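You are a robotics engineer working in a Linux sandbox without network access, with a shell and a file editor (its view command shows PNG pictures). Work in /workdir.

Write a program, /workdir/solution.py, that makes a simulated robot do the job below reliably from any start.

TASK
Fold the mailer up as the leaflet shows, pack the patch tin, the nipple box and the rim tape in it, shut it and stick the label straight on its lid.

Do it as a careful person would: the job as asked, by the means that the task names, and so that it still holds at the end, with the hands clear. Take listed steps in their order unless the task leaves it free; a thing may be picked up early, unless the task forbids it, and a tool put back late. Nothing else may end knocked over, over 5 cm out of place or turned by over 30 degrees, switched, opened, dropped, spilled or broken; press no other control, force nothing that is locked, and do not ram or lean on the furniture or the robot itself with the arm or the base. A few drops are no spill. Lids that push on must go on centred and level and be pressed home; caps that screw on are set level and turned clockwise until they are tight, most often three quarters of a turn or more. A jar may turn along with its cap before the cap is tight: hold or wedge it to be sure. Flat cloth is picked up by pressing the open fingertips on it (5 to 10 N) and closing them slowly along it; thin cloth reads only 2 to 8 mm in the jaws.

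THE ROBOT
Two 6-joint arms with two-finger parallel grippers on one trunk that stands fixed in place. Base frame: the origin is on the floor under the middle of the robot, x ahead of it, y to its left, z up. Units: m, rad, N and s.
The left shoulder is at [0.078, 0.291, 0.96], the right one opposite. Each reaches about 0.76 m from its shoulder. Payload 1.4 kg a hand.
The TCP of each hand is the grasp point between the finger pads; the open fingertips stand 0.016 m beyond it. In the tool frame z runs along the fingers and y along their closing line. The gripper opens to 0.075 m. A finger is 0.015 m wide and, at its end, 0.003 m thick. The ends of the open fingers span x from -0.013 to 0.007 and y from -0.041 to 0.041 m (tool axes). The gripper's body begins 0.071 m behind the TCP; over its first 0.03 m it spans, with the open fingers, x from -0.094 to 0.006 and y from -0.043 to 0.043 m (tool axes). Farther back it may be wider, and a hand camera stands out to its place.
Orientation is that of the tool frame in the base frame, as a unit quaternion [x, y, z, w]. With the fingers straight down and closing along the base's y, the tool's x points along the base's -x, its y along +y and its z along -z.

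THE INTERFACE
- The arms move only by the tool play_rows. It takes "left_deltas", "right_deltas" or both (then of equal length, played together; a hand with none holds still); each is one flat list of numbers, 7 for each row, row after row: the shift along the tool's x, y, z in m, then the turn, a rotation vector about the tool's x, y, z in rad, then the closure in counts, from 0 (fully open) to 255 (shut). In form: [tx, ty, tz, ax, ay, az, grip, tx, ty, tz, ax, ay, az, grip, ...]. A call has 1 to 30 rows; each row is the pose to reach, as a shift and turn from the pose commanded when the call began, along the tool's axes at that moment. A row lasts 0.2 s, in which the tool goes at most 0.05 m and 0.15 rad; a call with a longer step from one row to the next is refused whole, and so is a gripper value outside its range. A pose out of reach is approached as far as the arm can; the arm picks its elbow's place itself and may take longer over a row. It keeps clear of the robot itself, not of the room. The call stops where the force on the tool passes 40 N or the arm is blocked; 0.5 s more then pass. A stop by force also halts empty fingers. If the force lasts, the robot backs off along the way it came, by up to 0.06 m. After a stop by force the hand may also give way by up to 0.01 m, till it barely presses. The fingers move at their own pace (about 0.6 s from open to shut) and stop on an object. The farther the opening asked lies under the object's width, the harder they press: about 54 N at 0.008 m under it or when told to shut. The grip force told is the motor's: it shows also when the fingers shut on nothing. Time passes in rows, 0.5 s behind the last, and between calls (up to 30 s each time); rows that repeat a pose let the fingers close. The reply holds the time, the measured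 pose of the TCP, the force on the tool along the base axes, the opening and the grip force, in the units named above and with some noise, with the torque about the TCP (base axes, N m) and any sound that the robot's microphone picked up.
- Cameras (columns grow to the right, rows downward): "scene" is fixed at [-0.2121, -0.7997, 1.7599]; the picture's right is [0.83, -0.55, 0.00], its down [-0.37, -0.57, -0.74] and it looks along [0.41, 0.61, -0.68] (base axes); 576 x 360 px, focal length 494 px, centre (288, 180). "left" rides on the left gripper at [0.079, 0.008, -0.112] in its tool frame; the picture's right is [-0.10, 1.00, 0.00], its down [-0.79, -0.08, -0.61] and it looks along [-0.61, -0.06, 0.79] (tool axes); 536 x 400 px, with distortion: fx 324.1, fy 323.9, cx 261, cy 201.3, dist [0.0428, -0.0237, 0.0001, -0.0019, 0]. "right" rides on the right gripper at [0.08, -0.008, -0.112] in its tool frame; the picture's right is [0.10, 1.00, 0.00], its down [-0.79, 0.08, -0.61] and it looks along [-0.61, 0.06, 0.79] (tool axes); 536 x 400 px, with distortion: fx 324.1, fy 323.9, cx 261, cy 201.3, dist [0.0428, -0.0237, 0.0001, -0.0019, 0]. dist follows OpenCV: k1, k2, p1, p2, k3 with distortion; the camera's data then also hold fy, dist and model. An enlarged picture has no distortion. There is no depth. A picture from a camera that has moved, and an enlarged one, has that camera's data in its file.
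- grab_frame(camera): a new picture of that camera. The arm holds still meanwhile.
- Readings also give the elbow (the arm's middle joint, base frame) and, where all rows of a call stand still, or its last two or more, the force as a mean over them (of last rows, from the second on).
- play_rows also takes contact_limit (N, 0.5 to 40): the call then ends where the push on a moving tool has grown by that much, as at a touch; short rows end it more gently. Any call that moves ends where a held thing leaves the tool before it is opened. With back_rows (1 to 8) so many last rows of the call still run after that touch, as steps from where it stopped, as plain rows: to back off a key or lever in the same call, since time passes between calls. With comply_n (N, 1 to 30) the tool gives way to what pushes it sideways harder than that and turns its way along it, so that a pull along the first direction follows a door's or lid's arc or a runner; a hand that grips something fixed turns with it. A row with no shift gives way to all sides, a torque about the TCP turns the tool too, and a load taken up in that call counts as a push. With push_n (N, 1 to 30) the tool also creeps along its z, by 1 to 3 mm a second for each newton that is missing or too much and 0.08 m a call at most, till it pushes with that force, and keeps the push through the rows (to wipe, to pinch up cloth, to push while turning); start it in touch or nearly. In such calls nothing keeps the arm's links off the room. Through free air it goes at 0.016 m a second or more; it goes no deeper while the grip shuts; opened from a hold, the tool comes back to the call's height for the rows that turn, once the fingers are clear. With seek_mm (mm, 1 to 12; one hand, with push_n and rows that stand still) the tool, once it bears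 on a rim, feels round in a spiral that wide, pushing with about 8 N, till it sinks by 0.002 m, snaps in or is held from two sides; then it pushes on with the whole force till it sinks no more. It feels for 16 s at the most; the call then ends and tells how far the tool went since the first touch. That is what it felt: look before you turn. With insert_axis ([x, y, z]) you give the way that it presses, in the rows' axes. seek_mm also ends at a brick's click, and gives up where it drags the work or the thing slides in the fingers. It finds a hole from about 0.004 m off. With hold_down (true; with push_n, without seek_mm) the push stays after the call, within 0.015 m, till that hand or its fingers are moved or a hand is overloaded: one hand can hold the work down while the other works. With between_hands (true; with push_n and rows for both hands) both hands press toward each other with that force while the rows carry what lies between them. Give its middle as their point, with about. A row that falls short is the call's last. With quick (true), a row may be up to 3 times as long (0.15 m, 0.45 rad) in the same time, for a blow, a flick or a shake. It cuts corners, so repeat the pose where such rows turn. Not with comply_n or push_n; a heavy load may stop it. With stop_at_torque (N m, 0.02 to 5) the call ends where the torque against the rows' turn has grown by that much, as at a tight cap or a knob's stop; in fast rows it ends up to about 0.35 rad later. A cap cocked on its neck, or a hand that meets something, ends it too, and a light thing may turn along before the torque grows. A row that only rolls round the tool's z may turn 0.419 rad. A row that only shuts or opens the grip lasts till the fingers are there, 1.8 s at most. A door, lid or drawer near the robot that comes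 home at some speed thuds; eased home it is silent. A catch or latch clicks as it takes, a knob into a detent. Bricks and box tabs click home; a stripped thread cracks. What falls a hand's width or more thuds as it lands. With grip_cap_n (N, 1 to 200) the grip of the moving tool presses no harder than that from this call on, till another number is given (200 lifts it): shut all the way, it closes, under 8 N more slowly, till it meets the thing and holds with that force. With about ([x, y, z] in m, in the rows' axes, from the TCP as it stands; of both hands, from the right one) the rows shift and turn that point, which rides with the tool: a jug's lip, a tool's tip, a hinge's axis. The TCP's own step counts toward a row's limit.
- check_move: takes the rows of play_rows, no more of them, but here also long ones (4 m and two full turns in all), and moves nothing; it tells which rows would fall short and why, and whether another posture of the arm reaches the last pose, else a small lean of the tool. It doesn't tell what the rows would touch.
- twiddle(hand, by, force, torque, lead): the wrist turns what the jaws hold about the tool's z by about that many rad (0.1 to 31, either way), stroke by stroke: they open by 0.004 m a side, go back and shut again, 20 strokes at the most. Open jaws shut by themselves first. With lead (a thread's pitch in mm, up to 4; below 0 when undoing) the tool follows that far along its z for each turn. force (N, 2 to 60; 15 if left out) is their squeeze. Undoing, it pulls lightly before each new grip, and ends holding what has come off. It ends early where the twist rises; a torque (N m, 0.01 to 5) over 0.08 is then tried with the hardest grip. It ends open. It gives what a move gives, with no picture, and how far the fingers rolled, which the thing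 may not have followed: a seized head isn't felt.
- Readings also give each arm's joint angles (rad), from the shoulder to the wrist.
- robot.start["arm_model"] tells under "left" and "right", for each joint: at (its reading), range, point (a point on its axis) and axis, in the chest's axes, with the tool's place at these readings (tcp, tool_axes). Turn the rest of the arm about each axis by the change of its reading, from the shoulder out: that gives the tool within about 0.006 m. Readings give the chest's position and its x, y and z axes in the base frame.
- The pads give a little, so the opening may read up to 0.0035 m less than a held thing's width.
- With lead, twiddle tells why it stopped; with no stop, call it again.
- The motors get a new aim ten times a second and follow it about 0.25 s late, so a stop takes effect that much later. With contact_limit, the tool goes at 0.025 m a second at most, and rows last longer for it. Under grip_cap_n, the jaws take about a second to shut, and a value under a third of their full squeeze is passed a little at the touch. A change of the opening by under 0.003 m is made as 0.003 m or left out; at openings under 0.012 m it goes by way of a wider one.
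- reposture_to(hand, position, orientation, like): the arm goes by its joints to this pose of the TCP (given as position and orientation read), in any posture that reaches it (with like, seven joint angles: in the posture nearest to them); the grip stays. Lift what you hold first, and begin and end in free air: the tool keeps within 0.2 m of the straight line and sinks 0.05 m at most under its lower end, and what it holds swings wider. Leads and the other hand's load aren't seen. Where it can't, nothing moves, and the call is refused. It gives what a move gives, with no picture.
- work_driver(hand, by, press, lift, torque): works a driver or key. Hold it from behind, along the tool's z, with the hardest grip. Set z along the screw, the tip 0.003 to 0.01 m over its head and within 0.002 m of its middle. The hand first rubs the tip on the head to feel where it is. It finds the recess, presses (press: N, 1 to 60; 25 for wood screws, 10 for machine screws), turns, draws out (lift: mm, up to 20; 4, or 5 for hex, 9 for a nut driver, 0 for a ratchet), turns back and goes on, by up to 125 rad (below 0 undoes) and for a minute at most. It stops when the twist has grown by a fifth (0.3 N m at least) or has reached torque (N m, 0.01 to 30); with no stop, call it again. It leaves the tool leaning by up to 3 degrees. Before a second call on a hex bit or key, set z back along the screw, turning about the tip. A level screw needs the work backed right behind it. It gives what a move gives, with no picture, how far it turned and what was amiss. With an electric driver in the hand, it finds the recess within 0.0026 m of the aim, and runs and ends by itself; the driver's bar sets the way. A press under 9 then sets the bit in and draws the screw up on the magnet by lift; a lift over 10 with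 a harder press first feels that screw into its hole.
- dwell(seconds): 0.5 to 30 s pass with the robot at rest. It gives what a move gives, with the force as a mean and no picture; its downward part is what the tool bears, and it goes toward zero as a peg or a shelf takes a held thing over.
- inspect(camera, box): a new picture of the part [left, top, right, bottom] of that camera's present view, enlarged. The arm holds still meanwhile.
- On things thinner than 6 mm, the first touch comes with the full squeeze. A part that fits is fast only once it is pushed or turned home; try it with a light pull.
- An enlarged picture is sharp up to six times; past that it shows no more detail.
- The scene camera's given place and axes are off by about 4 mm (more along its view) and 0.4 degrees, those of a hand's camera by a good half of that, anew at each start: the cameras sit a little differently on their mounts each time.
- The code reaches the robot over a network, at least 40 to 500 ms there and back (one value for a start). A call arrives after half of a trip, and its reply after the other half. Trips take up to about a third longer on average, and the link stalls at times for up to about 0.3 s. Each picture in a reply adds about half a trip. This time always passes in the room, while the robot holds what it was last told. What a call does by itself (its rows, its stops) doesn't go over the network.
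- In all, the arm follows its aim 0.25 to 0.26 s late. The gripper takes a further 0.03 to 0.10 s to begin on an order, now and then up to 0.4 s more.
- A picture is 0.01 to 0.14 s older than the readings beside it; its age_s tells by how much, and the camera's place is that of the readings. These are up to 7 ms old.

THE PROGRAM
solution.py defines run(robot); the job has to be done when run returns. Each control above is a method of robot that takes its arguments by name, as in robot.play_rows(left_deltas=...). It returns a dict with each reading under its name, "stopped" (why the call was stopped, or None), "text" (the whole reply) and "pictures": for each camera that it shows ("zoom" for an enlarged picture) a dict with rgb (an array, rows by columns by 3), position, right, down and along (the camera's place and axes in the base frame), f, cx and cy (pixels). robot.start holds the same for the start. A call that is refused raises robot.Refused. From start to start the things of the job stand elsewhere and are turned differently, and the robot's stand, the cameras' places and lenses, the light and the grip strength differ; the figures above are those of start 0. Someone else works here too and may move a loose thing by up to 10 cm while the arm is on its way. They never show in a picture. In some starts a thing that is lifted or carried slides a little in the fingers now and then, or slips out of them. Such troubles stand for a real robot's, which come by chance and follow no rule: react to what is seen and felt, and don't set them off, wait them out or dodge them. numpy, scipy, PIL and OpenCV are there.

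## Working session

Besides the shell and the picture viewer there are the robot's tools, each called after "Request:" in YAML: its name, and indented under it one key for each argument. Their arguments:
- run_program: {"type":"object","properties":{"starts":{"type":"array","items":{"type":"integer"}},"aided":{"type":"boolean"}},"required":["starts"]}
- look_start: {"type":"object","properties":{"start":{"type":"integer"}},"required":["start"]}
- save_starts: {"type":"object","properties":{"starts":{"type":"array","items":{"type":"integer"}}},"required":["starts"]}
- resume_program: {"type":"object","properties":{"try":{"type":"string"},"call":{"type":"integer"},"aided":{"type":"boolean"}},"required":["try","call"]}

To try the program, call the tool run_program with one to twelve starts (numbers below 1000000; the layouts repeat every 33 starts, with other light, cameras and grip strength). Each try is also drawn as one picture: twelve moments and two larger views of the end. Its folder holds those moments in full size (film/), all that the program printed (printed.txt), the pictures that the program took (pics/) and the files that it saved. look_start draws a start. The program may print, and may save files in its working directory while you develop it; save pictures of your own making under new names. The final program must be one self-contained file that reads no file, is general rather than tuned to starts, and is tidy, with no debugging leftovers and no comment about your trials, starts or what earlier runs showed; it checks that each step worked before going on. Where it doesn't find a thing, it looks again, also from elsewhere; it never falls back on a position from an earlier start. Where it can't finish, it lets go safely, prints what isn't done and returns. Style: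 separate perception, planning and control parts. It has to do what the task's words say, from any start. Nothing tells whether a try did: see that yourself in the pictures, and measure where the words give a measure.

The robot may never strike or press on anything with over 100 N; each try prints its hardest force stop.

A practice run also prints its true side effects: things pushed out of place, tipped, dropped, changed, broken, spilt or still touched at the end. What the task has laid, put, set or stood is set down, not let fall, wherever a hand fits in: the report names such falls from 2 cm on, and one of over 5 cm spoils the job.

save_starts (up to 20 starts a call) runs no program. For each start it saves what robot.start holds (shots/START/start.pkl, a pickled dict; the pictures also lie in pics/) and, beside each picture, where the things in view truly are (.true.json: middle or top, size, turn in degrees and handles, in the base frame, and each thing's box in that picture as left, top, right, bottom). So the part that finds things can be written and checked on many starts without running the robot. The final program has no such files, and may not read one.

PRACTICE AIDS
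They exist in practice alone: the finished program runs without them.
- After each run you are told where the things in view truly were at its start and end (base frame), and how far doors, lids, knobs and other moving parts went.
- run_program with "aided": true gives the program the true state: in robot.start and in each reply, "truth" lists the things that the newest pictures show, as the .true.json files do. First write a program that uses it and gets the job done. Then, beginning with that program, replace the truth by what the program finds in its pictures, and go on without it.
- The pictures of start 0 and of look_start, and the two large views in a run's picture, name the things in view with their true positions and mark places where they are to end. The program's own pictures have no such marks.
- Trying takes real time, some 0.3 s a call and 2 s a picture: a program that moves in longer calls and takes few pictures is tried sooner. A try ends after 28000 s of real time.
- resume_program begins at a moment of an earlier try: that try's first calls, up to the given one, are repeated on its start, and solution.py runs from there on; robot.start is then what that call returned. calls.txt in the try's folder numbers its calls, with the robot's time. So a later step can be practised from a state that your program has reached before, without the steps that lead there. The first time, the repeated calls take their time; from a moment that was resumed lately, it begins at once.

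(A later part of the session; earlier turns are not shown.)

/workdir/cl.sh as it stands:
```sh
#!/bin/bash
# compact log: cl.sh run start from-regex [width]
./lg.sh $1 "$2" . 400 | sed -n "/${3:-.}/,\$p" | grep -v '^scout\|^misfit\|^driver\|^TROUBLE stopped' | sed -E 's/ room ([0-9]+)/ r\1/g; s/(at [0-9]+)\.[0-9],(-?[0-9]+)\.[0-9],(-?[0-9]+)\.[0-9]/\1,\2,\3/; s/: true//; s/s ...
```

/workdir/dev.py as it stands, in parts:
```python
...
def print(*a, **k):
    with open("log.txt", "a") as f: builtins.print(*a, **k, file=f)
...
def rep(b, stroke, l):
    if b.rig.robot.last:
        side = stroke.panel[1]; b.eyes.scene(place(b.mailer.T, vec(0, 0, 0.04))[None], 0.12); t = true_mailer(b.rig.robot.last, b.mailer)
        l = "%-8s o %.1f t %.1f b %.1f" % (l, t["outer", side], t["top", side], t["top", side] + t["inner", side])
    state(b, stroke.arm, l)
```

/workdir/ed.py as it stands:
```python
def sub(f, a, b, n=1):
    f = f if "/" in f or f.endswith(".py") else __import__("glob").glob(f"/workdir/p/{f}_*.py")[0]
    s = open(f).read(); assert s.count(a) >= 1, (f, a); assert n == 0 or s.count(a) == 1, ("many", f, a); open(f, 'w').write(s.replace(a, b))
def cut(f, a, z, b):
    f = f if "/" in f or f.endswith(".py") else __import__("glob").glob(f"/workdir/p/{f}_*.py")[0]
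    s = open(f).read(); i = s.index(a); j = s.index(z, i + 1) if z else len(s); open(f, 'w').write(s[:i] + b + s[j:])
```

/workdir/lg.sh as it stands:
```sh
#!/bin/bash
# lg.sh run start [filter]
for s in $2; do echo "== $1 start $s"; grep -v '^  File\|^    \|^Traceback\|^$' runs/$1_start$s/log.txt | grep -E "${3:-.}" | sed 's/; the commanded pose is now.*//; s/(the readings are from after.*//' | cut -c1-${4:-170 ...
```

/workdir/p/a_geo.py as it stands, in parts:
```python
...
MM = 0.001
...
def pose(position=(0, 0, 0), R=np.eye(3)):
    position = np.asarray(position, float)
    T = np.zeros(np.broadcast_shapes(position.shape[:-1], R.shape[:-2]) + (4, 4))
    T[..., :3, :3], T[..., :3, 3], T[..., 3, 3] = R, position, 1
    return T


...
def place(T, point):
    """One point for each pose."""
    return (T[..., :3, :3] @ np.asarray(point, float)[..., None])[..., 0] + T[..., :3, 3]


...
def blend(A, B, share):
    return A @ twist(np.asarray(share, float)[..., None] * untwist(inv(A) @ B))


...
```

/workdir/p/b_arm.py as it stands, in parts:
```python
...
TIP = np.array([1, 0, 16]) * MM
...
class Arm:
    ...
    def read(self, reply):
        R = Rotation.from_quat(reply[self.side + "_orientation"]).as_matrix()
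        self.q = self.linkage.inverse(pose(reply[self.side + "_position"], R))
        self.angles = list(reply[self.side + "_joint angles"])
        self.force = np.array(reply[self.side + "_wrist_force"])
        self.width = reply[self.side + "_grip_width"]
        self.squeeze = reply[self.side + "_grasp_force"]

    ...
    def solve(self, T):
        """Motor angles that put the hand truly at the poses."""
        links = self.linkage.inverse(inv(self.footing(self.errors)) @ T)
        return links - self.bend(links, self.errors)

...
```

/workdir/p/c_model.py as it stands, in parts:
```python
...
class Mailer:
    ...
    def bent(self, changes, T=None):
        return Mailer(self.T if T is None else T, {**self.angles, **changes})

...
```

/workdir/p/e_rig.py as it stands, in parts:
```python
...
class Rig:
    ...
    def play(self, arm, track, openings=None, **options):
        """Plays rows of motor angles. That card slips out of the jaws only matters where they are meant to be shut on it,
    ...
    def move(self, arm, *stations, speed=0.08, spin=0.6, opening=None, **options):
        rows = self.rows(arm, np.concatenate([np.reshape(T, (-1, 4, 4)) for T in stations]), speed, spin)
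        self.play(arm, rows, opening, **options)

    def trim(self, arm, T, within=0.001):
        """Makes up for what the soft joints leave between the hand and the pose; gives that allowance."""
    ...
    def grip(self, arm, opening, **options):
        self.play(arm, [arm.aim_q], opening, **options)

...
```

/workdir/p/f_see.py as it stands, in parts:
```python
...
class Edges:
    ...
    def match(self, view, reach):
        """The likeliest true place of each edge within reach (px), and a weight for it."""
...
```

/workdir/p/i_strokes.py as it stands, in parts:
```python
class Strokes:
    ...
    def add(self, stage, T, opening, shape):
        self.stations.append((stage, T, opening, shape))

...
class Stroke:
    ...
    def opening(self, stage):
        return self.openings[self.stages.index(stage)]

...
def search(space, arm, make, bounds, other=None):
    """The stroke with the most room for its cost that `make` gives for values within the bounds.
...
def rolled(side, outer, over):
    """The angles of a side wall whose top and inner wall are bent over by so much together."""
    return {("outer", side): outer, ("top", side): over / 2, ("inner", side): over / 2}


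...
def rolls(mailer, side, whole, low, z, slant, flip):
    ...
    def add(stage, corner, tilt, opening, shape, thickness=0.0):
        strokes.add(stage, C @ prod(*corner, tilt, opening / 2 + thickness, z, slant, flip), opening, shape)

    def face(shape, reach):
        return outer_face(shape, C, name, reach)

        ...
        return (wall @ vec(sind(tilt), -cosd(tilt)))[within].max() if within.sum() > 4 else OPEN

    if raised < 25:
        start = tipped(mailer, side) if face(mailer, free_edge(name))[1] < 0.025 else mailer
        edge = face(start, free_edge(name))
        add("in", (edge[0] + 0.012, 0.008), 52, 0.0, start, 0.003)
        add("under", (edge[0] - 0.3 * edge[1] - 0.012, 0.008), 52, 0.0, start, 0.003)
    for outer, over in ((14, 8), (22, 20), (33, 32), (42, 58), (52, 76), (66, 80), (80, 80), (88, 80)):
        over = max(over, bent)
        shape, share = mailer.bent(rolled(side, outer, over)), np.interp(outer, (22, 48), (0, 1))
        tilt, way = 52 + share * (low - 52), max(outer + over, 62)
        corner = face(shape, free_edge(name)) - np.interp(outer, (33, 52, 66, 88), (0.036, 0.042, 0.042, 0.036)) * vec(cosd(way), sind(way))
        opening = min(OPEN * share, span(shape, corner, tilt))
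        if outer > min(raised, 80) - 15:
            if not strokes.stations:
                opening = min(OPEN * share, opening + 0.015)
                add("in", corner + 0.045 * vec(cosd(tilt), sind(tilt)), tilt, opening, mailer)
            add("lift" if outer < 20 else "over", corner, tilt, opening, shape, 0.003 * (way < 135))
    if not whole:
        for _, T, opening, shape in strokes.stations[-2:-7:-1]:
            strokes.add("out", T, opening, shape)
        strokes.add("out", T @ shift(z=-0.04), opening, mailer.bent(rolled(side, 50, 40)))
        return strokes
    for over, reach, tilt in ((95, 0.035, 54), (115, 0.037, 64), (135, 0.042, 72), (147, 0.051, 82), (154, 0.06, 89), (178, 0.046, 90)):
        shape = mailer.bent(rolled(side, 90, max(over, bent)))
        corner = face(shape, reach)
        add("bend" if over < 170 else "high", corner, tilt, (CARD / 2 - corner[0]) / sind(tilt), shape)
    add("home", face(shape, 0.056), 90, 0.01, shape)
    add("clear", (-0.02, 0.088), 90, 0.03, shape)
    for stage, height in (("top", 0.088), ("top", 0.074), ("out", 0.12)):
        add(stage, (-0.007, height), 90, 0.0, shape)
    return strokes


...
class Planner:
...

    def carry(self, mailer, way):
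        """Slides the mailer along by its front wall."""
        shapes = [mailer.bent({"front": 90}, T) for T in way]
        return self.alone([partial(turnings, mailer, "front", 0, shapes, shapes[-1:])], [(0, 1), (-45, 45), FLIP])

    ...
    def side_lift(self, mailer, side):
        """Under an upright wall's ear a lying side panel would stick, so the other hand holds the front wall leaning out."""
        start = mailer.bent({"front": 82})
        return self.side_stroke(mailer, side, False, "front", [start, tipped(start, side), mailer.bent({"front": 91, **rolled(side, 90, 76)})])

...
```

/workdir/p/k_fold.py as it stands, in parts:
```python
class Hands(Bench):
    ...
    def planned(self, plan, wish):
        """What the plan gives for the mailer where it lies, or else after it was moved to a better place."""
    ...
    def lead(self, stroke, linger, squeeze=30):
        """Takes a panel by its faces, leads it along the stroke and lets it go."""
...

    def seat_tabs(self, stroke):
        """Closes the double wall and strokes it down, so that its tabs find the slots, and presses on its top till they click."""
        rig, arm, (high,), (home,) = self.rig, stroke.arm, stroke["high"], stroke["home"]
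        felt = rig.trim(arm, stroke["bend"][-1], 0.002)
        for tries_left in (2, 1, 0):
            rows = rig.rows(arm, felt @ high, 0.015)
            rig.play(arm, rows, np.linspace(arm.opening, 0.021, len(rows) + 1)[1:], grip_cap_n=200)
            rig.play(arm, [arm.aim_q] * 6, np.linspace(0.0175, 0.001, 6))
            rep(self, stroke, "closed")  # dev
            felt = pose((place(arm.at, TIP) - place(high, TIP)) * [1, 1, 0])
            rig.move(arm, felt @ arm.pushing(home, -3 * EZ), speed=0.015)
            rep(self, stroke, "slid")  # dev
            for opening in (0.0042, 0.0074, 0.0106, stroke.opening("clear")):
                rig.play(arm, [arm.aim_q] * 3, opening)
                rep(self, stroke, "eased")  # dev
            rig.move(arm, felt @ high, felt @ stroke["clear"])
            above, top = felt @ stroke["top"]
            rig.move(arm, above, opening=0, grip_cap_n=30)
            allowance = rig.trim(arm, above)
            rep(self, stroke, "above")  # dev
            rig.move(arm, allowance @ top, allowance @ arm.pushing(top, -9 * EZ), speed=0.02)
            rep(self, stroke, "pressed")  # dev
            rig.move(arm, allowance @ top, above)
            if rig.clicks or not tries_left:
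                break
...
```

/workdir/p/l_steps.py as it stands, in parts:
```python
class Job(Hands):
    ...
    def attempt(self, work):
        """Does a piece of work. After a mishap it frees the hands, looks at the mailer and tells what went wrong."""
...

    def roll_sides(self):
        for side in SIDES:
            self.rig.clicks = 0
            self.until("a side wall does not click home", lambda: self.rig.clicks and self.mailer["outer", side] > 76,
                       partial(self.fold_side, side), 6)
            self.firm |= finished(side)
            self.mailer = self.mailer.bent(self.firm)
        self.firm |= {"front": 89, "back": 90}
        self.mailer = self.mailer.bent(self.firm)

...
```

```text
raise_front raise_back turn_ears_in raise_sides FAILED Trouble('a side wall does not click home')
real 2648 s, cpu 218 s

start 29: the program ran to its end; ended at 1863 s after 936 calls; force stops 0; side effects: none; picture: runs/095_start29/film.png
truly, at the start (base frame, m): mailer middle [0.43, 0.064, 0.731], turned -50.0 degrees; patch tin middle [0.547, -0.259, 0.742], turned -87.0 degrees; mailer inside top [0.433, 0.066, 0.733], turned -50.0 degrees; nipple box middle [0.475, -0.26, 0.742], turned -96.0 degrees; rim tape middle [0.401, -0.255, 0.742], turned -91.0 degrees; label middle [0.359, 0.428, 0.805], turned -75.0 degrees; label feeder middle [0.394, 0.438, 0.767], turned -75.0 degrees; blue nipple driver middle [0.412, 0.59, 0.796], turned -90.0 degrees; rim plug middle [0.267, 0.576, 0.752], turned -90.0 degrees; rim plug middle [0.303, 0.576, 0.752], turned -90.0 degrees; rim plug middle [0.267, 0.612, 0.752], turned -90.0 degrees; rim plug middle [0.303, 0.612, 0.752], turned -90.0 degrees; rim plug middle [0.267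, 0.648, 0.752], turned -90.0 degrees; rim plug middle [0.303, 0.648, 0.752], turned -90.0 degrees; plug rack middle [0.285, 0.63, 0.741], turned -90.0 degrees; driver holder middle [0.41, 0.59, 0.753], turned -90.0 degrees
truly, at the end (base frame, m): mailer middle [0.381, -0.083, 0.731], turned -98.0 degrees; label middle [0.383, -0.09, 0.804], turned -97.0 degrees; mailer left wall top middle [0.393, 0.001, 0.805], turned to 89.8 degrees (shut 90.0, open 0.0); mailer left front ear middle [0.361, 0.005, 0.767], turned to 89.5 degrees (shut 90.0, open 0.0); mailer left outer wall middle [0.393, 0.005, 0.768], turned to 89.6 degrees (shut 90.0, open 0.0); mailer left lid wing middle [0.393, -0.007, 0.775], turned to 89.2 degrees (shut 90.0, open 0.0); mailer left inner wall middle [0.392, -0.002, 0.769], turned to 89.7 degrees (shut 90.0, open 0.0); mailer right wall top middle [0.37, -0.168, 0.805], turned to 89.7 degrees (shut 90.0, open 0.0); mailer right front ear middle [0.339, -0.163, 0.767], turned to 89.5 degrees (shut 90.0, open 0.0); mailer right outer wall middle [0.37, -0.171, 0.768], turned to 89.6 degrees (shut 90.0, open 0.0); mailer right inner wall middle [0.371, -0.164, 0.769], turned to 89.7 degrees (shut 90.0, open 0.0); mailer right lid wing middle [0.373, -0.159, 0.775], turned to 92.4 degrees (shut 90.0, open 0.0); mailer lid middle [0.382, -0.083, 0.802], turned to 91.4 degrees (shut 90.0, open 0.0); mailer front wall middle [0.325, -0.076, 0.768], turned to 89.3 degrees (shut 90.0, open 0.0); mailer tuck flap middle [0.328, -0.076, 0.767], turned to 88.3 degrees (shut 90.0, open 0.0); mailer back wall middle [0.437, -0.091, 0.768], turned to 91.0 degrees (shut 90.0, open 0.0)
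truly, parts that move: mailer left inner wall turns from 90 (shut) to 0 (open) degrees: 0 at the start, -2 to 107 on the way, 89.7 at the end; mailer left wall top turns from 90 (shut) to 0 (open) degrees: 0 at the start, -0.5 to 99.4 on the way, 89.8 at the end; mailer left outer wall turns from 90 (shut) to 0 (open) degrees: -0 at the start, -2.3 to 92.8 on the way, 89.6 at the end; mailer left back ear turns from 90 (shut) to 0 (open) degrees: 0 at the start, -19.2 to 141.9 on the way, 89.5 at the end; mailer left front ear turns from 90 (shut) to 0 (open) degrees: -0 at the start, -50.5 to 147.5 on the way, 89.5 at the end; mailer back wall turns from 90 (shut) to 0 (open) degrees: -0 at the start, -0 to 144.9 on the way, 91 at the end; mailer front wall turns from 90 (shut) to 0 (open) degrees: 0 at the start, 0 to 154.1 on the way, 89.3 at the end; mailer left lid wing turns from 90 (shut) to 0 (open) degrees: 0 at the start, 0 to 153.2 on the way, 89.2 at the end
raise_front raise_back turn_ears_in raise_sides roll_sides pack crease_lid shut stick_label DONE
real 3156 s, cpu 205 s

start 30: the program ran to its end; ended at 1917 s after 1114 calls; force stops 0; side effects: none; picture: runs/095_start30/film.png
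truly, at the start (base frame, m): mailer middle [0.419, 0.153, 0.731], turned -66.0 degrees; patch tin middle [0.67, -0.19, 0.742], turned -48.0 degrees; mailer inside top [0.423, 0.155, 0.733], turned -66.0 degrees; nipple box middle [0.615, -0.236, 0.742], turned -57.0 degrees; rim tape middle [0.555, -0.279, 0.742], turned -52.0 degrees; label middle [0.443, 0.477, 0.805], turned -109.0 degrees; mailer left front ear middle [0.291, 0.217, 0.731], turned to -0.0 degrees (shut 90.0, open 0.0); mailer left outer wall middle [0.369, 0.268, 0.731], turned to -0.0 degrees (shut 90.0, open 0.0); mailer front wall middle [0.334, 0.116, 0.731], turned to 0.0 degrees (shut 90.0, open 0.0); mailer left wall top middle [0.353, 0.304, 0.731], turned to 0.0 degrees (shut 90.0, open 0.0); mailer left inner wall middle [0.338, 0.34, 0.731], turned to 0.0 degrees (shut 90.0, open 0.0); mailer left back ear middle [0.459, 0.291, 0.731], turned to 0.0 degrees (shut 90.0, open 0.0); mailer back wall middle [0.505, 0.19, 0.731], turned to -0.0 degrees (shut 90.0, open 0.0); mailer right front ear middle [0.379, 0.015, 0.731], turned to -0.0 degrees (shut 90.0, open 0.0); mailer right outer wall middle [0.469, 0.038, 0.731], turned to -0.0 degrees (shut 90.0, open 0.0); mailer left lid wing middle [0.546, 0.322, 0.731], turned to 0.0 degrees (shut 90.0, open 0.0)
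truly, at the end (base frame, m): mailer middle [0.375, 0.009, 0.731], turned -81.0 degrees; patch tin middle [0.646, -0.159, 0.742], turned -41.0 degrees; mailer inside top [0.379, 0.01, 0.733], turned -81.0 degrees; nipple box middle [0.608, -0.226, 0.742], turned -52.0 degrees; rim tape middle [0.403, -0.012, 0.741], turned -64.0 degrees; label middle [0.443, 0.477, 0.805], turned -109.0 degrees; mailer left lid wing middle [0.414, 0.121, 0.859], turned to 0.1 degrees (shut 90.0, open 0.0); mailer right lid wing middle [0.447, -0.085, 0.859], turned to 0.1 degrees (shut 90.0, open 0.0); mailer left wall top middle [0.362, 0.093, 0.805], turned to 88.6 degrees (shut 90.0, open 0.0); mailer tuck flap middle [0.431, 0.018, 0.947], turned to -0.0 degrees (shut 90.0, open 0.0); mailer right wall top middle [0.389, -0.075, 0.805], turned to 87.3 degrees (shut 90.0, open 0.0); mailer right front ear middle [0.358, -0.08, 0.767], turned to 89.5 degrees (shut 90.0, open 0.0); mailer left outer wall middle [0.361, 0.097, 0.768], turned to 89.6 degrees (shut 90.0, open 0.0); mailer right outer wall middle [0.389, -0.078, 0.768], turned to 89.6 degrees (shut 90.0, open 0.0); mailer left inner wall middle [0.362, 0.09, 0.769], turned to 90.8 degrees (shut 90.0, open 0.0); mailer lid middle [0.431, 0.018, 0.859], turned to -0.5 degrees (shut 90.0, open 0.0)
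truly, parts that move: mailer left front ear turns from 90 (shut) to 0 (open) degrees: -0 at the start, -47.9 to 144.1 on the way, 89.5 at the end; mailer left outer wall turns from 90 (shut) to 0 (open) degrees: -0 at the start, -1.6 to 93.3 on the way, 89.6 at the end; mailer front wall turns from 90 (shut) to 0 (open) degrees: 0 at the start, 0 to 152 on the way, 89.3 at the end; mailer left wall top turns from 90 (shut) to 0 (open) degrees: 0 at the start, -1.6 to 99.3 on the way, 88.6 at the end; mailer left inner wall turns from 90 (shut) to 0 (open) degrees: 0 at the start, -1.4 to 112 on the way, 90.8 at the end; mailer left back ear turns from 90 (shut) to 0 (open) degrees: 0 at the start, -20.5 to 140.5 on the way, 89.5 at the end; mailer back wall turns from 90 (shut) to 0 (open) degrees: -0 at the start, -0.2 to 144.4 on the way, 90.5 at the end; mailer right front ear turns from 90 (shut) to 0 (open) degrees: -0 at the start, -47.9 to 146.1 on the way, 89.5 at the end
raise_front raise_back turn_ears_in raise_sides roll_sides FAILED Trouble('the nipple box is not in the mailer (the nipple box is not in sight)')
real 2558 s, cpu 236 s

start 31: the program ran to its end; ended at 1660 s after 1042 calls; force stops 0; side effects: none; picture: runs/095_start31/film.png
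truly, at the start (base frame, m): mailer middle [0.331, 0.108, 0.731], turned -39.0 degrees; patch tin middle [0.353, -0.318, 0.742], turned 140.0 degrees; mailer inside top [0.333, 0.111, 0.733], turned -39.0 degrees; nipple box middle [0.402, -0.265, 0.742], turned 131.0 degrees; rim tape middle [0.456, -0.214, 0.742], turned 136.0 degrees; label middle [0.332, 0.449, 0.805], turned -94.0 degrees; mailer right front ear middle [0.358, -0.033, 0.731], turned to -0.0 degrees (shut 90.0, open 0.0); mailer left outer wall middle [0.234, 0.187, 0.731], turned to -0.0 degrees (shut 90.0, open 0.0); mailer back wall middle [0.39, 0.18, 0.731], turned to -0.0 degrees (shut 90.0, open 0.0); mailer left back ear middle [0.304, 0.249, 0.731], turned to 0.0 degrees (shut 90.0, open 0.0); mailer left wall top middle [0.204, 0.213, 0.731], turned to 0.0 degrees (shut 90.0, open 0.0); mailer front wall middle [0.272, 0.037, 0.731], turned to 0.0 degrees (shut 90.0, open 0.0); mailer left front ear middle [0.188, 0.107, 0.731], turned to -0.0 degrees (shut 90.0, open 0.0); mailer left inner wall middle [0.173, 0.238, 0.731], turned to 0.0 degrees (shut 90.0, open 0.0); spares tray middle [0.405, -0.265, 0.736], turned 136.0 degrees; mailer right outer wall middle [0.428, 0.029, 0.731], turned to -0.0 degrees (shut 90.0, open 0.0)
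truly, at the end (base frame, m): label middle [0.403, -0.1, 0.804], turned -88.0 degrees; mailer right wall top middle [0.404, -0.173, 0.804], turned to 91.9 degrees (shut 90.0, open 0.0); mailer left wall top middle [0.404, -0.002, 0.805], turned to 88.8 degrees (shut 90.0, open 0.0); mailer right front ear middle [0.373, -0.173, 0.767], turned to 89.5 degrees (shut 90.0, open 0.0); mailer right lid wing middle [0.406, -0.165, 0.775], turned to 90.0 degrees (shut 90.0, open 0.0); mailer right outer wall middle [0.404, -0.176, 0.768], turned to 89.6 degrees (shut 90.0, open 0.0); mailer right inner wall middle [0.404, -0.169, 0.768], turned to 87.5 degrees (shut 90.0, open 0.0); spares tray middle [0.406, -0.3, 0.736], turned 129.0 degrees; mailer left outer wall middle [0.404, 0.001, 0.768], turned to 89.6 degrees (shut 90.0, open 0.0); mailer left lid wing middle [0.406, -0.01, 0.775], turned to 89.2 degrees (shut 90.0, open 0.0); mailer left inner wall middle [0.404, -0.006, 0.769], turned to 90.6 degrees (shut 90.0, open 0.0); mailer lid middle [0.404, -0.088, 0.802], turned to 91.4 degrees (shut 90.0, open 0.0); mailer front wall middle [0.347, -0.088, 0.768], turned to 89.3 degrees (shut 90.0, open 0.0); mailer tuck flap middle [0.35, -0.088, 0.767], turned to 88.3 degrees (shut 90.0, open 0.0); mailer back wall middle [0.46, -0.087, 0.768], turned to 91.0 degrees (shut 90.0, open 0.0); label feeder middle [0.369, 0.447, 0.767], turned -94.0 degrees
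truly, parts that move: mailer right front ear turns from 90 (shut) to 0 (open) degrees: -0 at the start, -59.2 to 140.4 on the way, 89.5 at the end; mailer left outer wall turns from 90 (shut) to 0 (open) degrees: -0 at the start, -1.5 to 92.8 on the way, 89.6 at the end; mailer back wall turns from 90 (shut) to 0 (open) degrees: -0 at the start, -0.2 to 145.5 on the way, 91 at the end; mailer left back ear turns from 90 (shut) to 0 (open) degrees: 0 at the start, -19.9 to 142 on the way, 89.5 at the end; mailer left wall top turns from 90 (shut) to 0 (open) degrees: 0 at the start, -1.5 to 99.2 on the way, 88.8 at the end; mailer front wall turns from 90 (shut) to 0 (open) degrees: 0 at the start, 0 to 155.7 on the way, 89.3 at the end; mailer left front ear turns from 90 (shut) to 0 (open) degrees: -0 at the start, -60.5 to 140.8 on the way, 89.5 at the end; mailer left inner wall turns from 90 (shut) to 0 (open) degrees: 0 at the start, -1.6 to 109.1 on the way, 90.6 at the end
raise_front raise_back turn_ears_in raise_sides roll_sides pack crease_lid shut stick_label DONE
real 3061 s, cpu 238 s
```

```bash
cd /workdir
./cl.sh 095 24 'raise_sides' 135 | sed -E 's/ t=[0-9]+//; s/ aim-at.*F/ F/' | grep -v 'eased\|above' | head -36; ./cl.sh 095 28 'raise_sides' 135 | sed -E 's/ t=[0-9]+//; s/ aim-at.*F/ F/' | grep -v 'eased\|above' | head -30
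```

```text
== raise_sides
roll right iR [0.024,2,0.798] r16 | left front [0.062,3,0.879] r16 at 371,118,-4 
 [431] before front=80 feR=89 beR=89 oR=88 tR=46 feL=79 beL=81 at 365,138,-4 
 [441] let go front=88 back=74 feR=84 oR=46 tR=20 feL=79 beL=80 at 361,131,-3 
[449] s36: at 371,124,-4 front=87 back=76 lid=-3 feR=83 beR=77 oR=47 tR=12 iR=13 feL=81 beL=85 0.68 WRONG tR=20
lead left front [0.38,36,0.616] r31 at 380,-20,0 
[465] s37: at 383,-17,0 front=86 back=75 lid=-3 feR=89 beR=83 oR=47 tR=12 iR=12 feL=84 beL=85 0.74 WRONG tR=20
roll left iL [-0.022,-2,-0.171] r16 | right front [-0.061,-3,-0.88] r16 at 383,-17,0 
 [486] before front=82 feR=79 beR=81 oR=47 tR=20 feL=89 beL=91 oL=88 tL=58 iL=-11 at 380,-25,2 
 [496] let go front=87 back=74 feR=83 beR=81 oR=43 tR=20 oL=44 tL=27 at 377,-15,0 
[504] s40: at 384,-21,-0 front=85 back=75 feR=88 beR=83 oR=45 tR=13 iR=12 feL=81 beL=82 oL=46 tL=15 iL=14 0.71 WRONG tL=27 tR=20
== roll_sides
roll right iR [0.017,24,0.267] r14 | left beL [0.74,29,-1] r7 
 [527] before feR=90 beR=90 oR=90 tR=98 iR=54 feL=81 beL=96 oL=43 tL=27 at 373,-10,-0 
 [530] row 5 (right hand): the held thing left the tool
 [534] closed o 90.0 t 68.6 b 180.0 r tip [ 86.3 -19.5 29.9] F [ 0.2 -1.6 -0.7] w 8.4 sq 40
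 [536] slid o 90.0 t 69.7 b 180.0 r tip [ 87.5 -21.2 24.7] F [ 0.7 -5.1 27.5] w 8.4 sq 41
 [550] pressed o 89.9 t 69.9 b 178.7 r tip [ 85.1 -22.4 75.7] F [ 1.5 -2. 24.9] w 0.0 sq 42
 [556] closed o 90.0 t 69.5 b 180.0 r tip [ 86.4 -20.9 30.3] F [-0.9 1. 3.9] w 8.6 sq 38
 [558] slid o 90.0 t 70.5 b 180.1 r tip [ 88.4 -22.7 24.9] F [ 2.1 -5.1 29.1] w 8.6 sq 38
 [572] pressed o 89.9 t 69.9 b 178.7 r tip [ 85. -23.2 76.5] F [ 1.7 -2.8 24.6] w 0.0 sq 42
 [578] closed o 90.0 t 69.5 b 180.0 r tip [ 86.8 -21. 30.8] F [ 0.3 -0.9 0. ] w 8.6 sq 39
 [580] slid o 90.0 t 70.4 b 180.0 r tip [ 88.9 -23.2 24.5] F [ 3.3 -8.3 28.3] w 8.6 sq 39
 [594] pressed o 89.9 t 69.9 b 178.6 r tip [ 86.8 -23.3 75. ] F [ 1.2 -4.3 25. ] w 0.0 sq 12
 [600] let go feR=90 tR=69 iR=109 feL=81 beL=87 oL=43 tL=27 at 380,-18,2 
[608] s43: at 387,-19,-0 front=84 back=92 feR=91 beR=85 oR=89 tR=68 iR=69 feL=87 beL=91 oL=44 tL=18 iL=13 0.73 WRONG tL=27 feL=8
lead left front [0.518,-6,0.956] r19 at 380,20,8 
[656] s44: at 380,16,6 front=88 back=89 feR=91 beR=86 oR=89 tR=67 iR=70 feL=93 beL=90 oL=45 tL=15 0.62 WRONG tL=27 feL=85
roll right iR [0.012,24,0.645] r12 | left front [0.062,26,0.501] r4 
 [671] row 2 (right hand): the held thing left the tool
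 [673] row 2 (right hand): the held thing left the tool
 [676] row 2 (right hand): F 50 N 
 [676] STOP l tip [-71.9 -54.2 46.5] F [-3. -0.9 2.7] w 2.8 sq 27
 [676] STOP r tip [60.6 -9.6 56.3] F [ 5.6 -4.5 18.1] w 39.6 sq 18
 [677] STOP front=90 feR=89 beR=112 oR=87 iR=122 feL=86 beL=87 oL=41 tL=27 at 379,35,11 
[689] s46: at 385,29,9 front=86 back=87 feR=86 beR=81 oR=49 tR=43 iR=44 feL=88 beL=86 oL=45 tL=17 0.68 WRONG iR=70 tL=27 tR=19
== raise_sides
lead left front [0.266,23,0.363] r21 at 365,100,0 
[389] s28: at 368,98,-0 front=91 back=84 feR=81 beR=74 feL=86 beL=80 0.69 WRONG feL=79
roll right iR [0.001,18,0.943] r8 | left front [0.059,4,0.218] r17 at 368,98,-0 
 [411] before front=83 back=79 feR=89 beR=89 oR=87 tR=48 feL=79 beL=76 at 375,114,4 
 [421] let go front=90 back=78 oR=45 tR=21 feL=79 beL=75 at 368,105,0 
[428] s31: at 372,104,-0 front=91 back=80 feR=82 beR=73 oR=47 tR=13 iR=12 feL=84 beL=80 0.68 WRONG tR=21 beR=80
lead left front [0.75,-18,0.942] r18 at 380,-20,0 
[445] s32: at 383,-17,-0 front=91 back=79 feR=90 beR=82 oR=47 tR=14 iR=12 feL=84 beL=80 0.67 WRONG tR=21
roll left iL [-0.023,-4,-0.353] r16 | right front [-0.062,-3,-0.513] r16 at 383,-17,-0 
 [466] before front=90 feR=86 beR=80 oR=43 tR=21 feL=79 beL=75 at 379,-22,-1 
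 [476] let go front=91 back=77 feR=86 beR=80 oR=43 tR=21 at 380,-21,-1 
[484] s35: at 384,-21,-1 front=92 back=78 feR=93 beR=83 oR=45 tR=13 iR=12 feL=84 beL=80 0.70 WRONG tR=21 feR=86
roll left iL [-0.022,-4,-0.249] r16 | right front [-0.059,-3,-0.555] r16 at 384,-21,-1 
 [509] before front=81 feR=79 beR=80 oR=43 tR=21 feL=91 beL=94 oL=90 tL=46 at 386,-33,-0 
 [519] let go front=82 back=74 feR=79 beR=80 oR=43 tR=21 feL=79 oL=47 tL=20 at 399,-35,-5 
[526] s38: at 403,-36,-5 front=81 back=75 feR=85 beR=82 oR=45 tR=13 iR=11 feL=81 beL=79 oL=49 tL=14 iL=12 0.63 WRONG tR=21 feR=79
== roll_sides
roll right iR [0.022,23,0.944] r16 | left beL [0.763,33,-0.935] r8 
 [549] before front=82 feR=90 beR=90 oR=90 tR=76 iR=77 feL=79 beL=96 oL=46 tL=20 at 398,-29,-6 
 [553] row 2 (right hand): the held thing left the tool
 [555] row 2 (right hand): the held thing left the tool
 [558] closed o 90.1 t 67.6 b 180.0 r tip [ 84.9 -23.1 28. ] F [-1.4 1.2 1.8] w 8.5 sq 54
 [560] slid o 90.1 t 67.4 b 179.9 r tip [ 85.6 -24.4 24.9] F [ 1.1 -2.6 29.5] w 8.3 sq 54
 [576] pressed o 62.7 t 42.7 b 115.9 r tip [ 69.4 -24.9 74.7] F [-1.5 -3.9 17.6] w 0.0 sq 1
 [579] row 2 (right hand): the force on the tool changed by as much as was asked; the commanded pose now lies on the row's line,as far 
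 [585] let go front=84 feR=80 tR=45 iR=67 feL=79 beL=80 oL=43 tL=20 at 405,-49,-3 
[593] s41: at 410,-39,-2 front=82 back=86 feR=87 beR=80 oR=48 tR=56 iR=58 feL=78 beL=85 oL=45 tL=15 iL=11 0.66 WRONG iR=67 tR=45
roll right iR [0.016,19,0.19] r14 | left front [0.063,25,0.664] r5 
 [611] row 2 (right hand): the held thing left the tool
```

```bash
cd /workdir && python3 - <<'E'
import re,glob
for f in sorted(glob.glob('runs/095_start*/log.txt')):
    L=open(f).read().split('\n'); out=[]; on=False; last=''
    for i,l in enumerate(L):
        if l.startswith('== raise_sides'): on=True; out.append(last)
        if l.startswith('== pack'): break
        m=re.match(r'\[\d+\] t=.* front=(\d+) back=(\d+)',l)
        if m:
            last='f%s b%s'%m.groups()
            if on: out.append(last)
        if not on: continue
        m=re.match(r'roll \w+ (\w+).*\| \w+ (\w+)',l)
        if m: out.append('|%s/%s'%m.groups())
        m=re.search(r'(closed|pressed) +o \S+ t (\d+)',l)
        if m: out.append(m[1][0]+m[2])
        if 'click' in l: out.append('!'*l.count('click'))
        if 'left the tool' in l: out.append('~')
    print(f[14:-8],' '.join(out)[:260])
E
```

```text
23 f85 b80 |iR/front f90 b77 |iL/front f91 b77 |iR/beL ~ ~ ~ c69 p69 c69 !! p83 f88 b91 |iL/oR c71 !! p94 f89 b92
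24 f84 b77 |iR/front f87 b76 f86 b75 |iL/front f85 b75 |iR/beL ~ c68 p69 c69 p69 c69 p69 f84 b92 f88 b89 |iR/front ~ ~ f86 b87 |iR/front c58 p28 f85 b82 |iR/beL c57 p30 f83 b86 |iR/front c58 p28 f86 b82 |iR/beL c58 p30 f87 b86 !! !
25 
26 f90 b80 |iR/front f90 b78 |iL/front f90 b77 |iR/beL c81 !! p81 f90 b92 |iL/oR ~ c73 !! p89 f91 b91
27 f90 b81 |iR/front f88 b79 f88 b77 |iL/front f88 b75 |iR/beL ~ c70 !! p94 f88 b92 |iL/oR ~ ~ !! c81 p92 f88 b91
28 f91 b84 f91 b84 |iR/front f91 b80 f91 b79 |iL/front f92 b78 |iL/front f81 b75 |iR/beL ~ ~ c67 p42 f82 b86 |iR/front ~ c60 p34 f94 b85 |iR/beL c59 p34 f92 b86 |iR/beL c58 p34 f92 b86 |iR/beL c58 p34 f90 b86 |iR/beL c57 p33 f89 b86 !! !
29 f88 b83 |iR/front f91 b81 f93 b80 |iL/front f93 b77 |iR/beL c83 !! p91 f92 b91 |iL/oR c80 !! p91 f91 b91
30 f86 b75 |iR/front f91 b74 |iL/front f92 b74 |iR/beL ~ ~ c70 !! p89 f86 b91 |iL/oR ~ c68 !! p89 f88 b90
31 f90 b78 |iR/front f90 b78 f91 b78 |iL/front f93 b76 |iR/beL ~ ~ c69 p69 c69 p69 c71 !! p93 f89 b92 |iL/oR ~ c71 !! p90 f91 b92
35 f84 b80 |iR/front f89 b79 |iL/front f87 b78 |iR/beL ~ c68 p70 c70 !! p82 f88 b91 |iL/oR ~ c71 !! p89 f89 b92
48 f87 b81 |iR/front f88 b78 f91 b77 |iL/front f91 b77 |iR/beL ~ ~ !! c81 p91 f89 b92 |iL/oR ~ c72 !! p93 f89 b92
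55 f91 b81 |iR/front f91 b81 f89 b80 |iL/front f92 b78 |iR/beL c68 p69 c75 !! p94 f91 b92 f88 b92 |iL/oR ~ c72 !! p91 f88 b93
```

```bash
cd /workdir && PYTHONPATH=/workdir python3 - <<'E'
from ed import *
sub('i','''        over = max(over, bent)
        shape, share''','''        over = max(over, min(bent, 156 - outer))
        shape, share''')
sub('i','''if outer > min(raised, 80) - 15:''','''if outer > min(raised, 50) - 15:''')
sub('i','''(154, 0.06, 89), (178, 0.046, 90)''','''(154, 0.06, 89), (178, 0.045, 90)''')
sub('i','''add("home", face(shape, 0.056), 90, 0.01, shape)''','''add("home", face(shape, 0.061), 90, 0.012, shape)''')
sub('i','''mailer.bent({"front": 91, **rolled(side, 90, 76)})''','''mailer.bent({"front": 93, **rolled(side, 90, 76)})''')
sub('i','''    def carry(self, mailer, way):
        """Slides the mailer along by its front wall."""
        shapes = [mailer.bent({"front": 90}, T) for T in way]
''','''    def carry(self, mailer, way, angle=90):
        """Slides the mailer along by its front wall, which it holds at this angle."""
        shapes = [mailer.bent({"front": angle}, T) for T in way]
''')
cut('k','''    def seat_tabs(self, stroke):''','''            rig.move(arm, felt @ high, felt @ stroke["clear"])''','''    def seat_tabs(self, stroke):
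        """Strokes the double wall down and presses on its top till its tabs click. They only stand over their slots
        while the jaws are all but shut on it, so the jaws try several openings on the way down."""
        rig, arm, (high,), (home,) = self.rig, stroke.arm, stroke["high"], stroke["home"]
        openings = np.concatenate([[17.4]] + [[13.8] * 2 + [narrow] * 4 for narrow in (10.5, 10, 9.5, 9)] + [[5.5] * 3]) * MM
        felt = rig.trim(arm, stroke["bend"][-1], 0.002)
        for tries_left in (2, 1, 0):
            rows = rig.rows(arm, felt @ high, 0.015)
            rig.play(arm, rows, np.linspace(arm.opening, 0.021, len(rows) + 1)[1:], grip_cap_n=200)
            rows = arm.solve(felt @ blend(high, home, np.linspace(0, 1, len(openings))))
            if VERBOSE: [(rig.play(arm, rows[k], openings[k]), rep(self, stroke, "%.1f" % (openings[k][-1] * 1e3))) for k in np.split(np.arange(25), (7, 13, 19))]; rows = rows[-1:].repeat(28, 0); openings[:], keep = 0.0055, openings.copy()  # dev
            rig.play(arm, rows, openings)
            if VERBOSE: openings[:] = keep  # dev
            rep(self, stroke, "closed")  # dev
            felt = pose((place(arm.at, TIP) - place(home, TIP)) * [1, 1, 0])
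            rig.grip(arm, stroke.opening("clear"))
''')
sub('l','''    def roll_sides(self):
''','''    def roll_sides(self):
        if self.mailer["front"] < 86:
            self.attempt(lambda: self.lead(self.planned(lambda planner, mailer: planner.carry(mailer, [mailer.T], 97), (0.38, 0.02)), 1))
''')
E
./cl.sh 095 25 'turn_ears' 135 | sed -E 's/ t=[0-9]+//; s/ aim-at.*F/ F/' | grep -v "^sweep" | tail -22;  ./cl.sh 095 23 '== shut' 135 | sed -E 's/ t=[0-9]+//; s/ aim-at.*F/ F/; s/(fe|be|o|t|i)[LR]=[0-9]+ //g'
```

```text
TROUBLE the right hand falls short
[261] s19: at 332,88,-9 front=89 back=84 feR=-24 feL=-24 0.82 
 [270] wait front=90 back=80 feR=-28 feL=-28 beL=147 at 331,95,-8 
[278] s21: at 332,88,-9 front=89 back=80 feR=-24 feL=-24 beL=88 0.81 
 [287] wait back=80 feR=-28 beR=144 feL=-28 beL=84 at 331,96,-8 
[296] s23: at 332,88,-9 front=89 back=81 feR=-24 beR=78 feL=-24 beL=89 0.81 
 [306] wait front=88 back=80 feR=-27 beR=81 feL=149 beL=84 at 335,91,-11 
[314] s25: at 336,83,-12 front=85 back=81 feR=-24 beR=78 feL=85 beL=88 0.77 
lead left front [0.817,-3,0.347] r24 at 370,40,8 
[332] s26: at 370,45,8 front=92 back=79 lid=-3 feR=-24 beR=85 feL=86 beL=88 0.76 
 [341] wait front=88 feR=144 beR=81 feL=85 beL=83 at 372,51,8 
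[349] s28: at 370,45,8 front=90 back=79 lid=-3 beR=85 feL=87 beL=87 0.75 WRONG feR=82
 [358] wait front=88 feR=149 beR=81 feL=85 beL=83 at 372,51,8 
[366] s30: at 370,44,8 front=90 back=79 lid=-3 beR=85 feL=88 beL=87 0.75 WRONG feR=87
 [375] wait front=87 feR=149 beR=81 feL=85 beL=83 at 372,51,8 
[384] s32: at 370,44,8 front=88 back=79 beR=85 feL=88 beL=88 0.76 WRONG feR=88
 [393] wait front=86 feR=148 beR=81 feL=85 beL=83 at 372,51,8 
[401] s34: at 370,44,8 front=88 back=79 lid=-3 beR=85 feL=88 beL=87 0.76 WRONG feR=88
 [410] wait front=86 back=77 feR=146 beR=81 feL=85 beL=83 at 372,50,8 
[418] s36: at 370,44,8 front=88 back=79 lid=-3 beR=85 feL=89 beL=87 0.75 WRONG feR=88
cent call last):
<run_path>.Trouble: an ear does not stay in
== shut
locate label [490.4 227.3] -82 0.77
tuck right lid [-0.0,7,-0.347] r13 
 [1093] row 1 (right hand): F 51 N 
 [1093] STOP l tip [-258. -65.4 197.6] F [ 0. -0.4 0.1] w 75.0 sq 0
 [1093] STOP r tip [-13.7 -12.9 102.5] F [0. 1.4 3.5] w 68.1 sq 1
 [1094] STOP front=89 back=91 lid=61 flap=75 wR=90 wL=89 at 431,-163,-5 
[1100] s113: at 431,-167,-6 lid=35 flap=64 wR=94 wL=92 0.69 
tuck right lid [0.0,-7,0.236] r13 
 [1130] wait front=91 lid=87 flap=45 wR=89 wL=89 at 444,-166,-7 
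[1135] s115: at 452,-168,-7 lid=54 flap=52 wR=94 wL=95 0.65 
tuck right lid [-0.0,-7,0.469] r13 
 [1159] wait front=91 lid=87 flap=45 wR=89 wL=89 at 470,-171,-9 
[1165] s117: at 477,-173,-9 lid=54 flap=51 wR=95 wL=95 0.63 
tuck right lid [-0.0,-7,0.287] r13 
 [1191] wait front=91 lid=87 flap=45 wR=89 wL=89 at 495,-176,-10 
[1197] s119: at 502,-178,-10 lid=54 flap=52 wR=94 wL=94 0.67 
tuck right lid [-0.003,0.485,0.979] r12 
 [1222] wait front=91 lid=87 flap=42 wR=89 wL=89 at 521,-181,-10 
[1228] s121: at 528,-184,-11 lid=54 flap=51 wR=94 wL=95 0.68 
 run
<run_path>.Trouble: the lid does not stay shut (stopped in row 1 (right hand): F 51 N 
```

```bash
cd /workdir && ./cl.sh 095 30 '== pack' 135 | sed -E 's/ t=[0-9]+//; s/ aim-at.*F/ F/; s/(fe|be|o|t|i)[LR]=[0-9]+ //g' | head -42;  ./cl.sh 095 35 '== stick' 135 | sed -E 's/ t=[0-9]+//; s/ aim-at.*F/ F/; s/(fe|be|o|t|i)[LR]=[0-9]+ //g' | head -14
```

```text
== pack
locate rim tape [ 563.8 -282. ] 0 0.67
transfer right None [291,0.0,41,1,-9] r11 
 [527] in at 375,9,9 
still rim tape [(array([5.6,1.5]),0.67),(array([-4.9, 9.3]),0.8)]
 [536] picked r tip [311.9 136.1 9.9] F [-0.5 0.7 0.1] w 51.4 sq 12
 [545] set r tip [25.1 26.5 14.1] F [-0.2 0. 1.3] w 51.4 sq 12
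 [546] set front=89 back=90 at 375,9,9 
[552] s40: at 384,7,8 0.64 
locate rim tape [412.8 -14.6] 0 0.55
locate nipple box [ 703.5 -217.4] 40 0.47
locate nipple box [ 701.9 -221.3] 40 0.49
locate nipple box [ 624.7 -217.1] 130 0.46
locate nipple box [ 701.5 -188.8] 132 0.50
transfer right None [194,-0.005,53,12,7] r5 
 [636] in at 375,9,9 
still nipple box [(array([-14.5, 4.2]),0.32),(array([-16.5, 2.4]),0.37)]
 [645] picked r tip [243.3 285.2 20.2] F [-1. -7.3 2.1] w 0.0 sq 34
TROUBLE the nipple box is not in the jaws
[652] s47: at 384,7,8 0.61 
locate nipple box [ 681.1 -172. ] 133 0.59
transfer right None [308,-0.006,44,8,-4] r5 
 [727] in at 375,9,9 
still nipple box [(array([-21. , -6.8]),0.35),(array([-14.3, -1.1]),0.32)]
 [738] picked r tip [226.4 273.6 21.9] F [1.2 5. 4.9] w 0.0 sq 10
TROUBLE the nipple box is not in the jaws
[745] s50: at 384,7,8 0.63 
locate nipple box [ 667.9 -160.1] 136 0.50
transfer right None [252,0.002,36,-12,-2] r4 
 [821] in at 375,9,9 
still nipple box [(array([-0.4, 1.8]),0.43),(array([-15.8, -3.2]),0.28)]
TROUBLE the fingers do not get round the nipple box
[832] s53: at 383,7,8 0.61 
locate nipple box [ 667.4 -156.8] 141 0.51
transfer right None [315,0.008,36,-12,-1] r5 
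 [907] in at 375,9,9 
still nipple box [(array([-0.9, 1.9]),0.46),(array([-13.8, -6. ]),0.29)]
TROUBLE the fingers do not get round the nipple box
[919] s56: at 384,7,8 0.64 
locate nipple box [ 667.2 -160.8] 139 0.52
transfer right None [215,0.002,35,-12,-4] r4 
 [994] in at 375,9,9 
== stick_label
locate label [501.5 321.2] -101 0.80
peel left None [49,0.014,0.009,19,20,15,21,-0.502] r6 | right lid [89,0.038,-0.506] r18 
still label [(array([ 3.3,-4. ]),0.56),(array([-0.9,-5. ]),0.83)]
 peeled true label [-482.9 101.5 128.5] yaw -14.0 50 [0.812,0.909]
 laid true label [14.1 -2.6 85.5] yaw -6.0 8 [0.804,0.83]
laid [-0.1 -1.3 0. 0. 0. -5.9] 0.66
 [905] TEXT left hand out of reach,approached as far as the arm can: row 8 (row 8: the arm would meet the other arm; short by 0.005 m a
 [905] STOP l tip [ -9.3 -36.9 116.7] F [ 0.4 -0.4 -1. ] w 0.3 sq 19
 [905] STOP r tip [ 4.6 -28.2 254.4] F [ 0.9 -1.8 0.3] w 74.5 sq 0
 [906] STOP front=89 lid=91 flap=88 wL=90 at 384,-146,-0 
TROUBLE the left hand falls short
[912] s73: at 385,-147,-1 0.41 
locate label [501.5 331.8] 108 0.29
```

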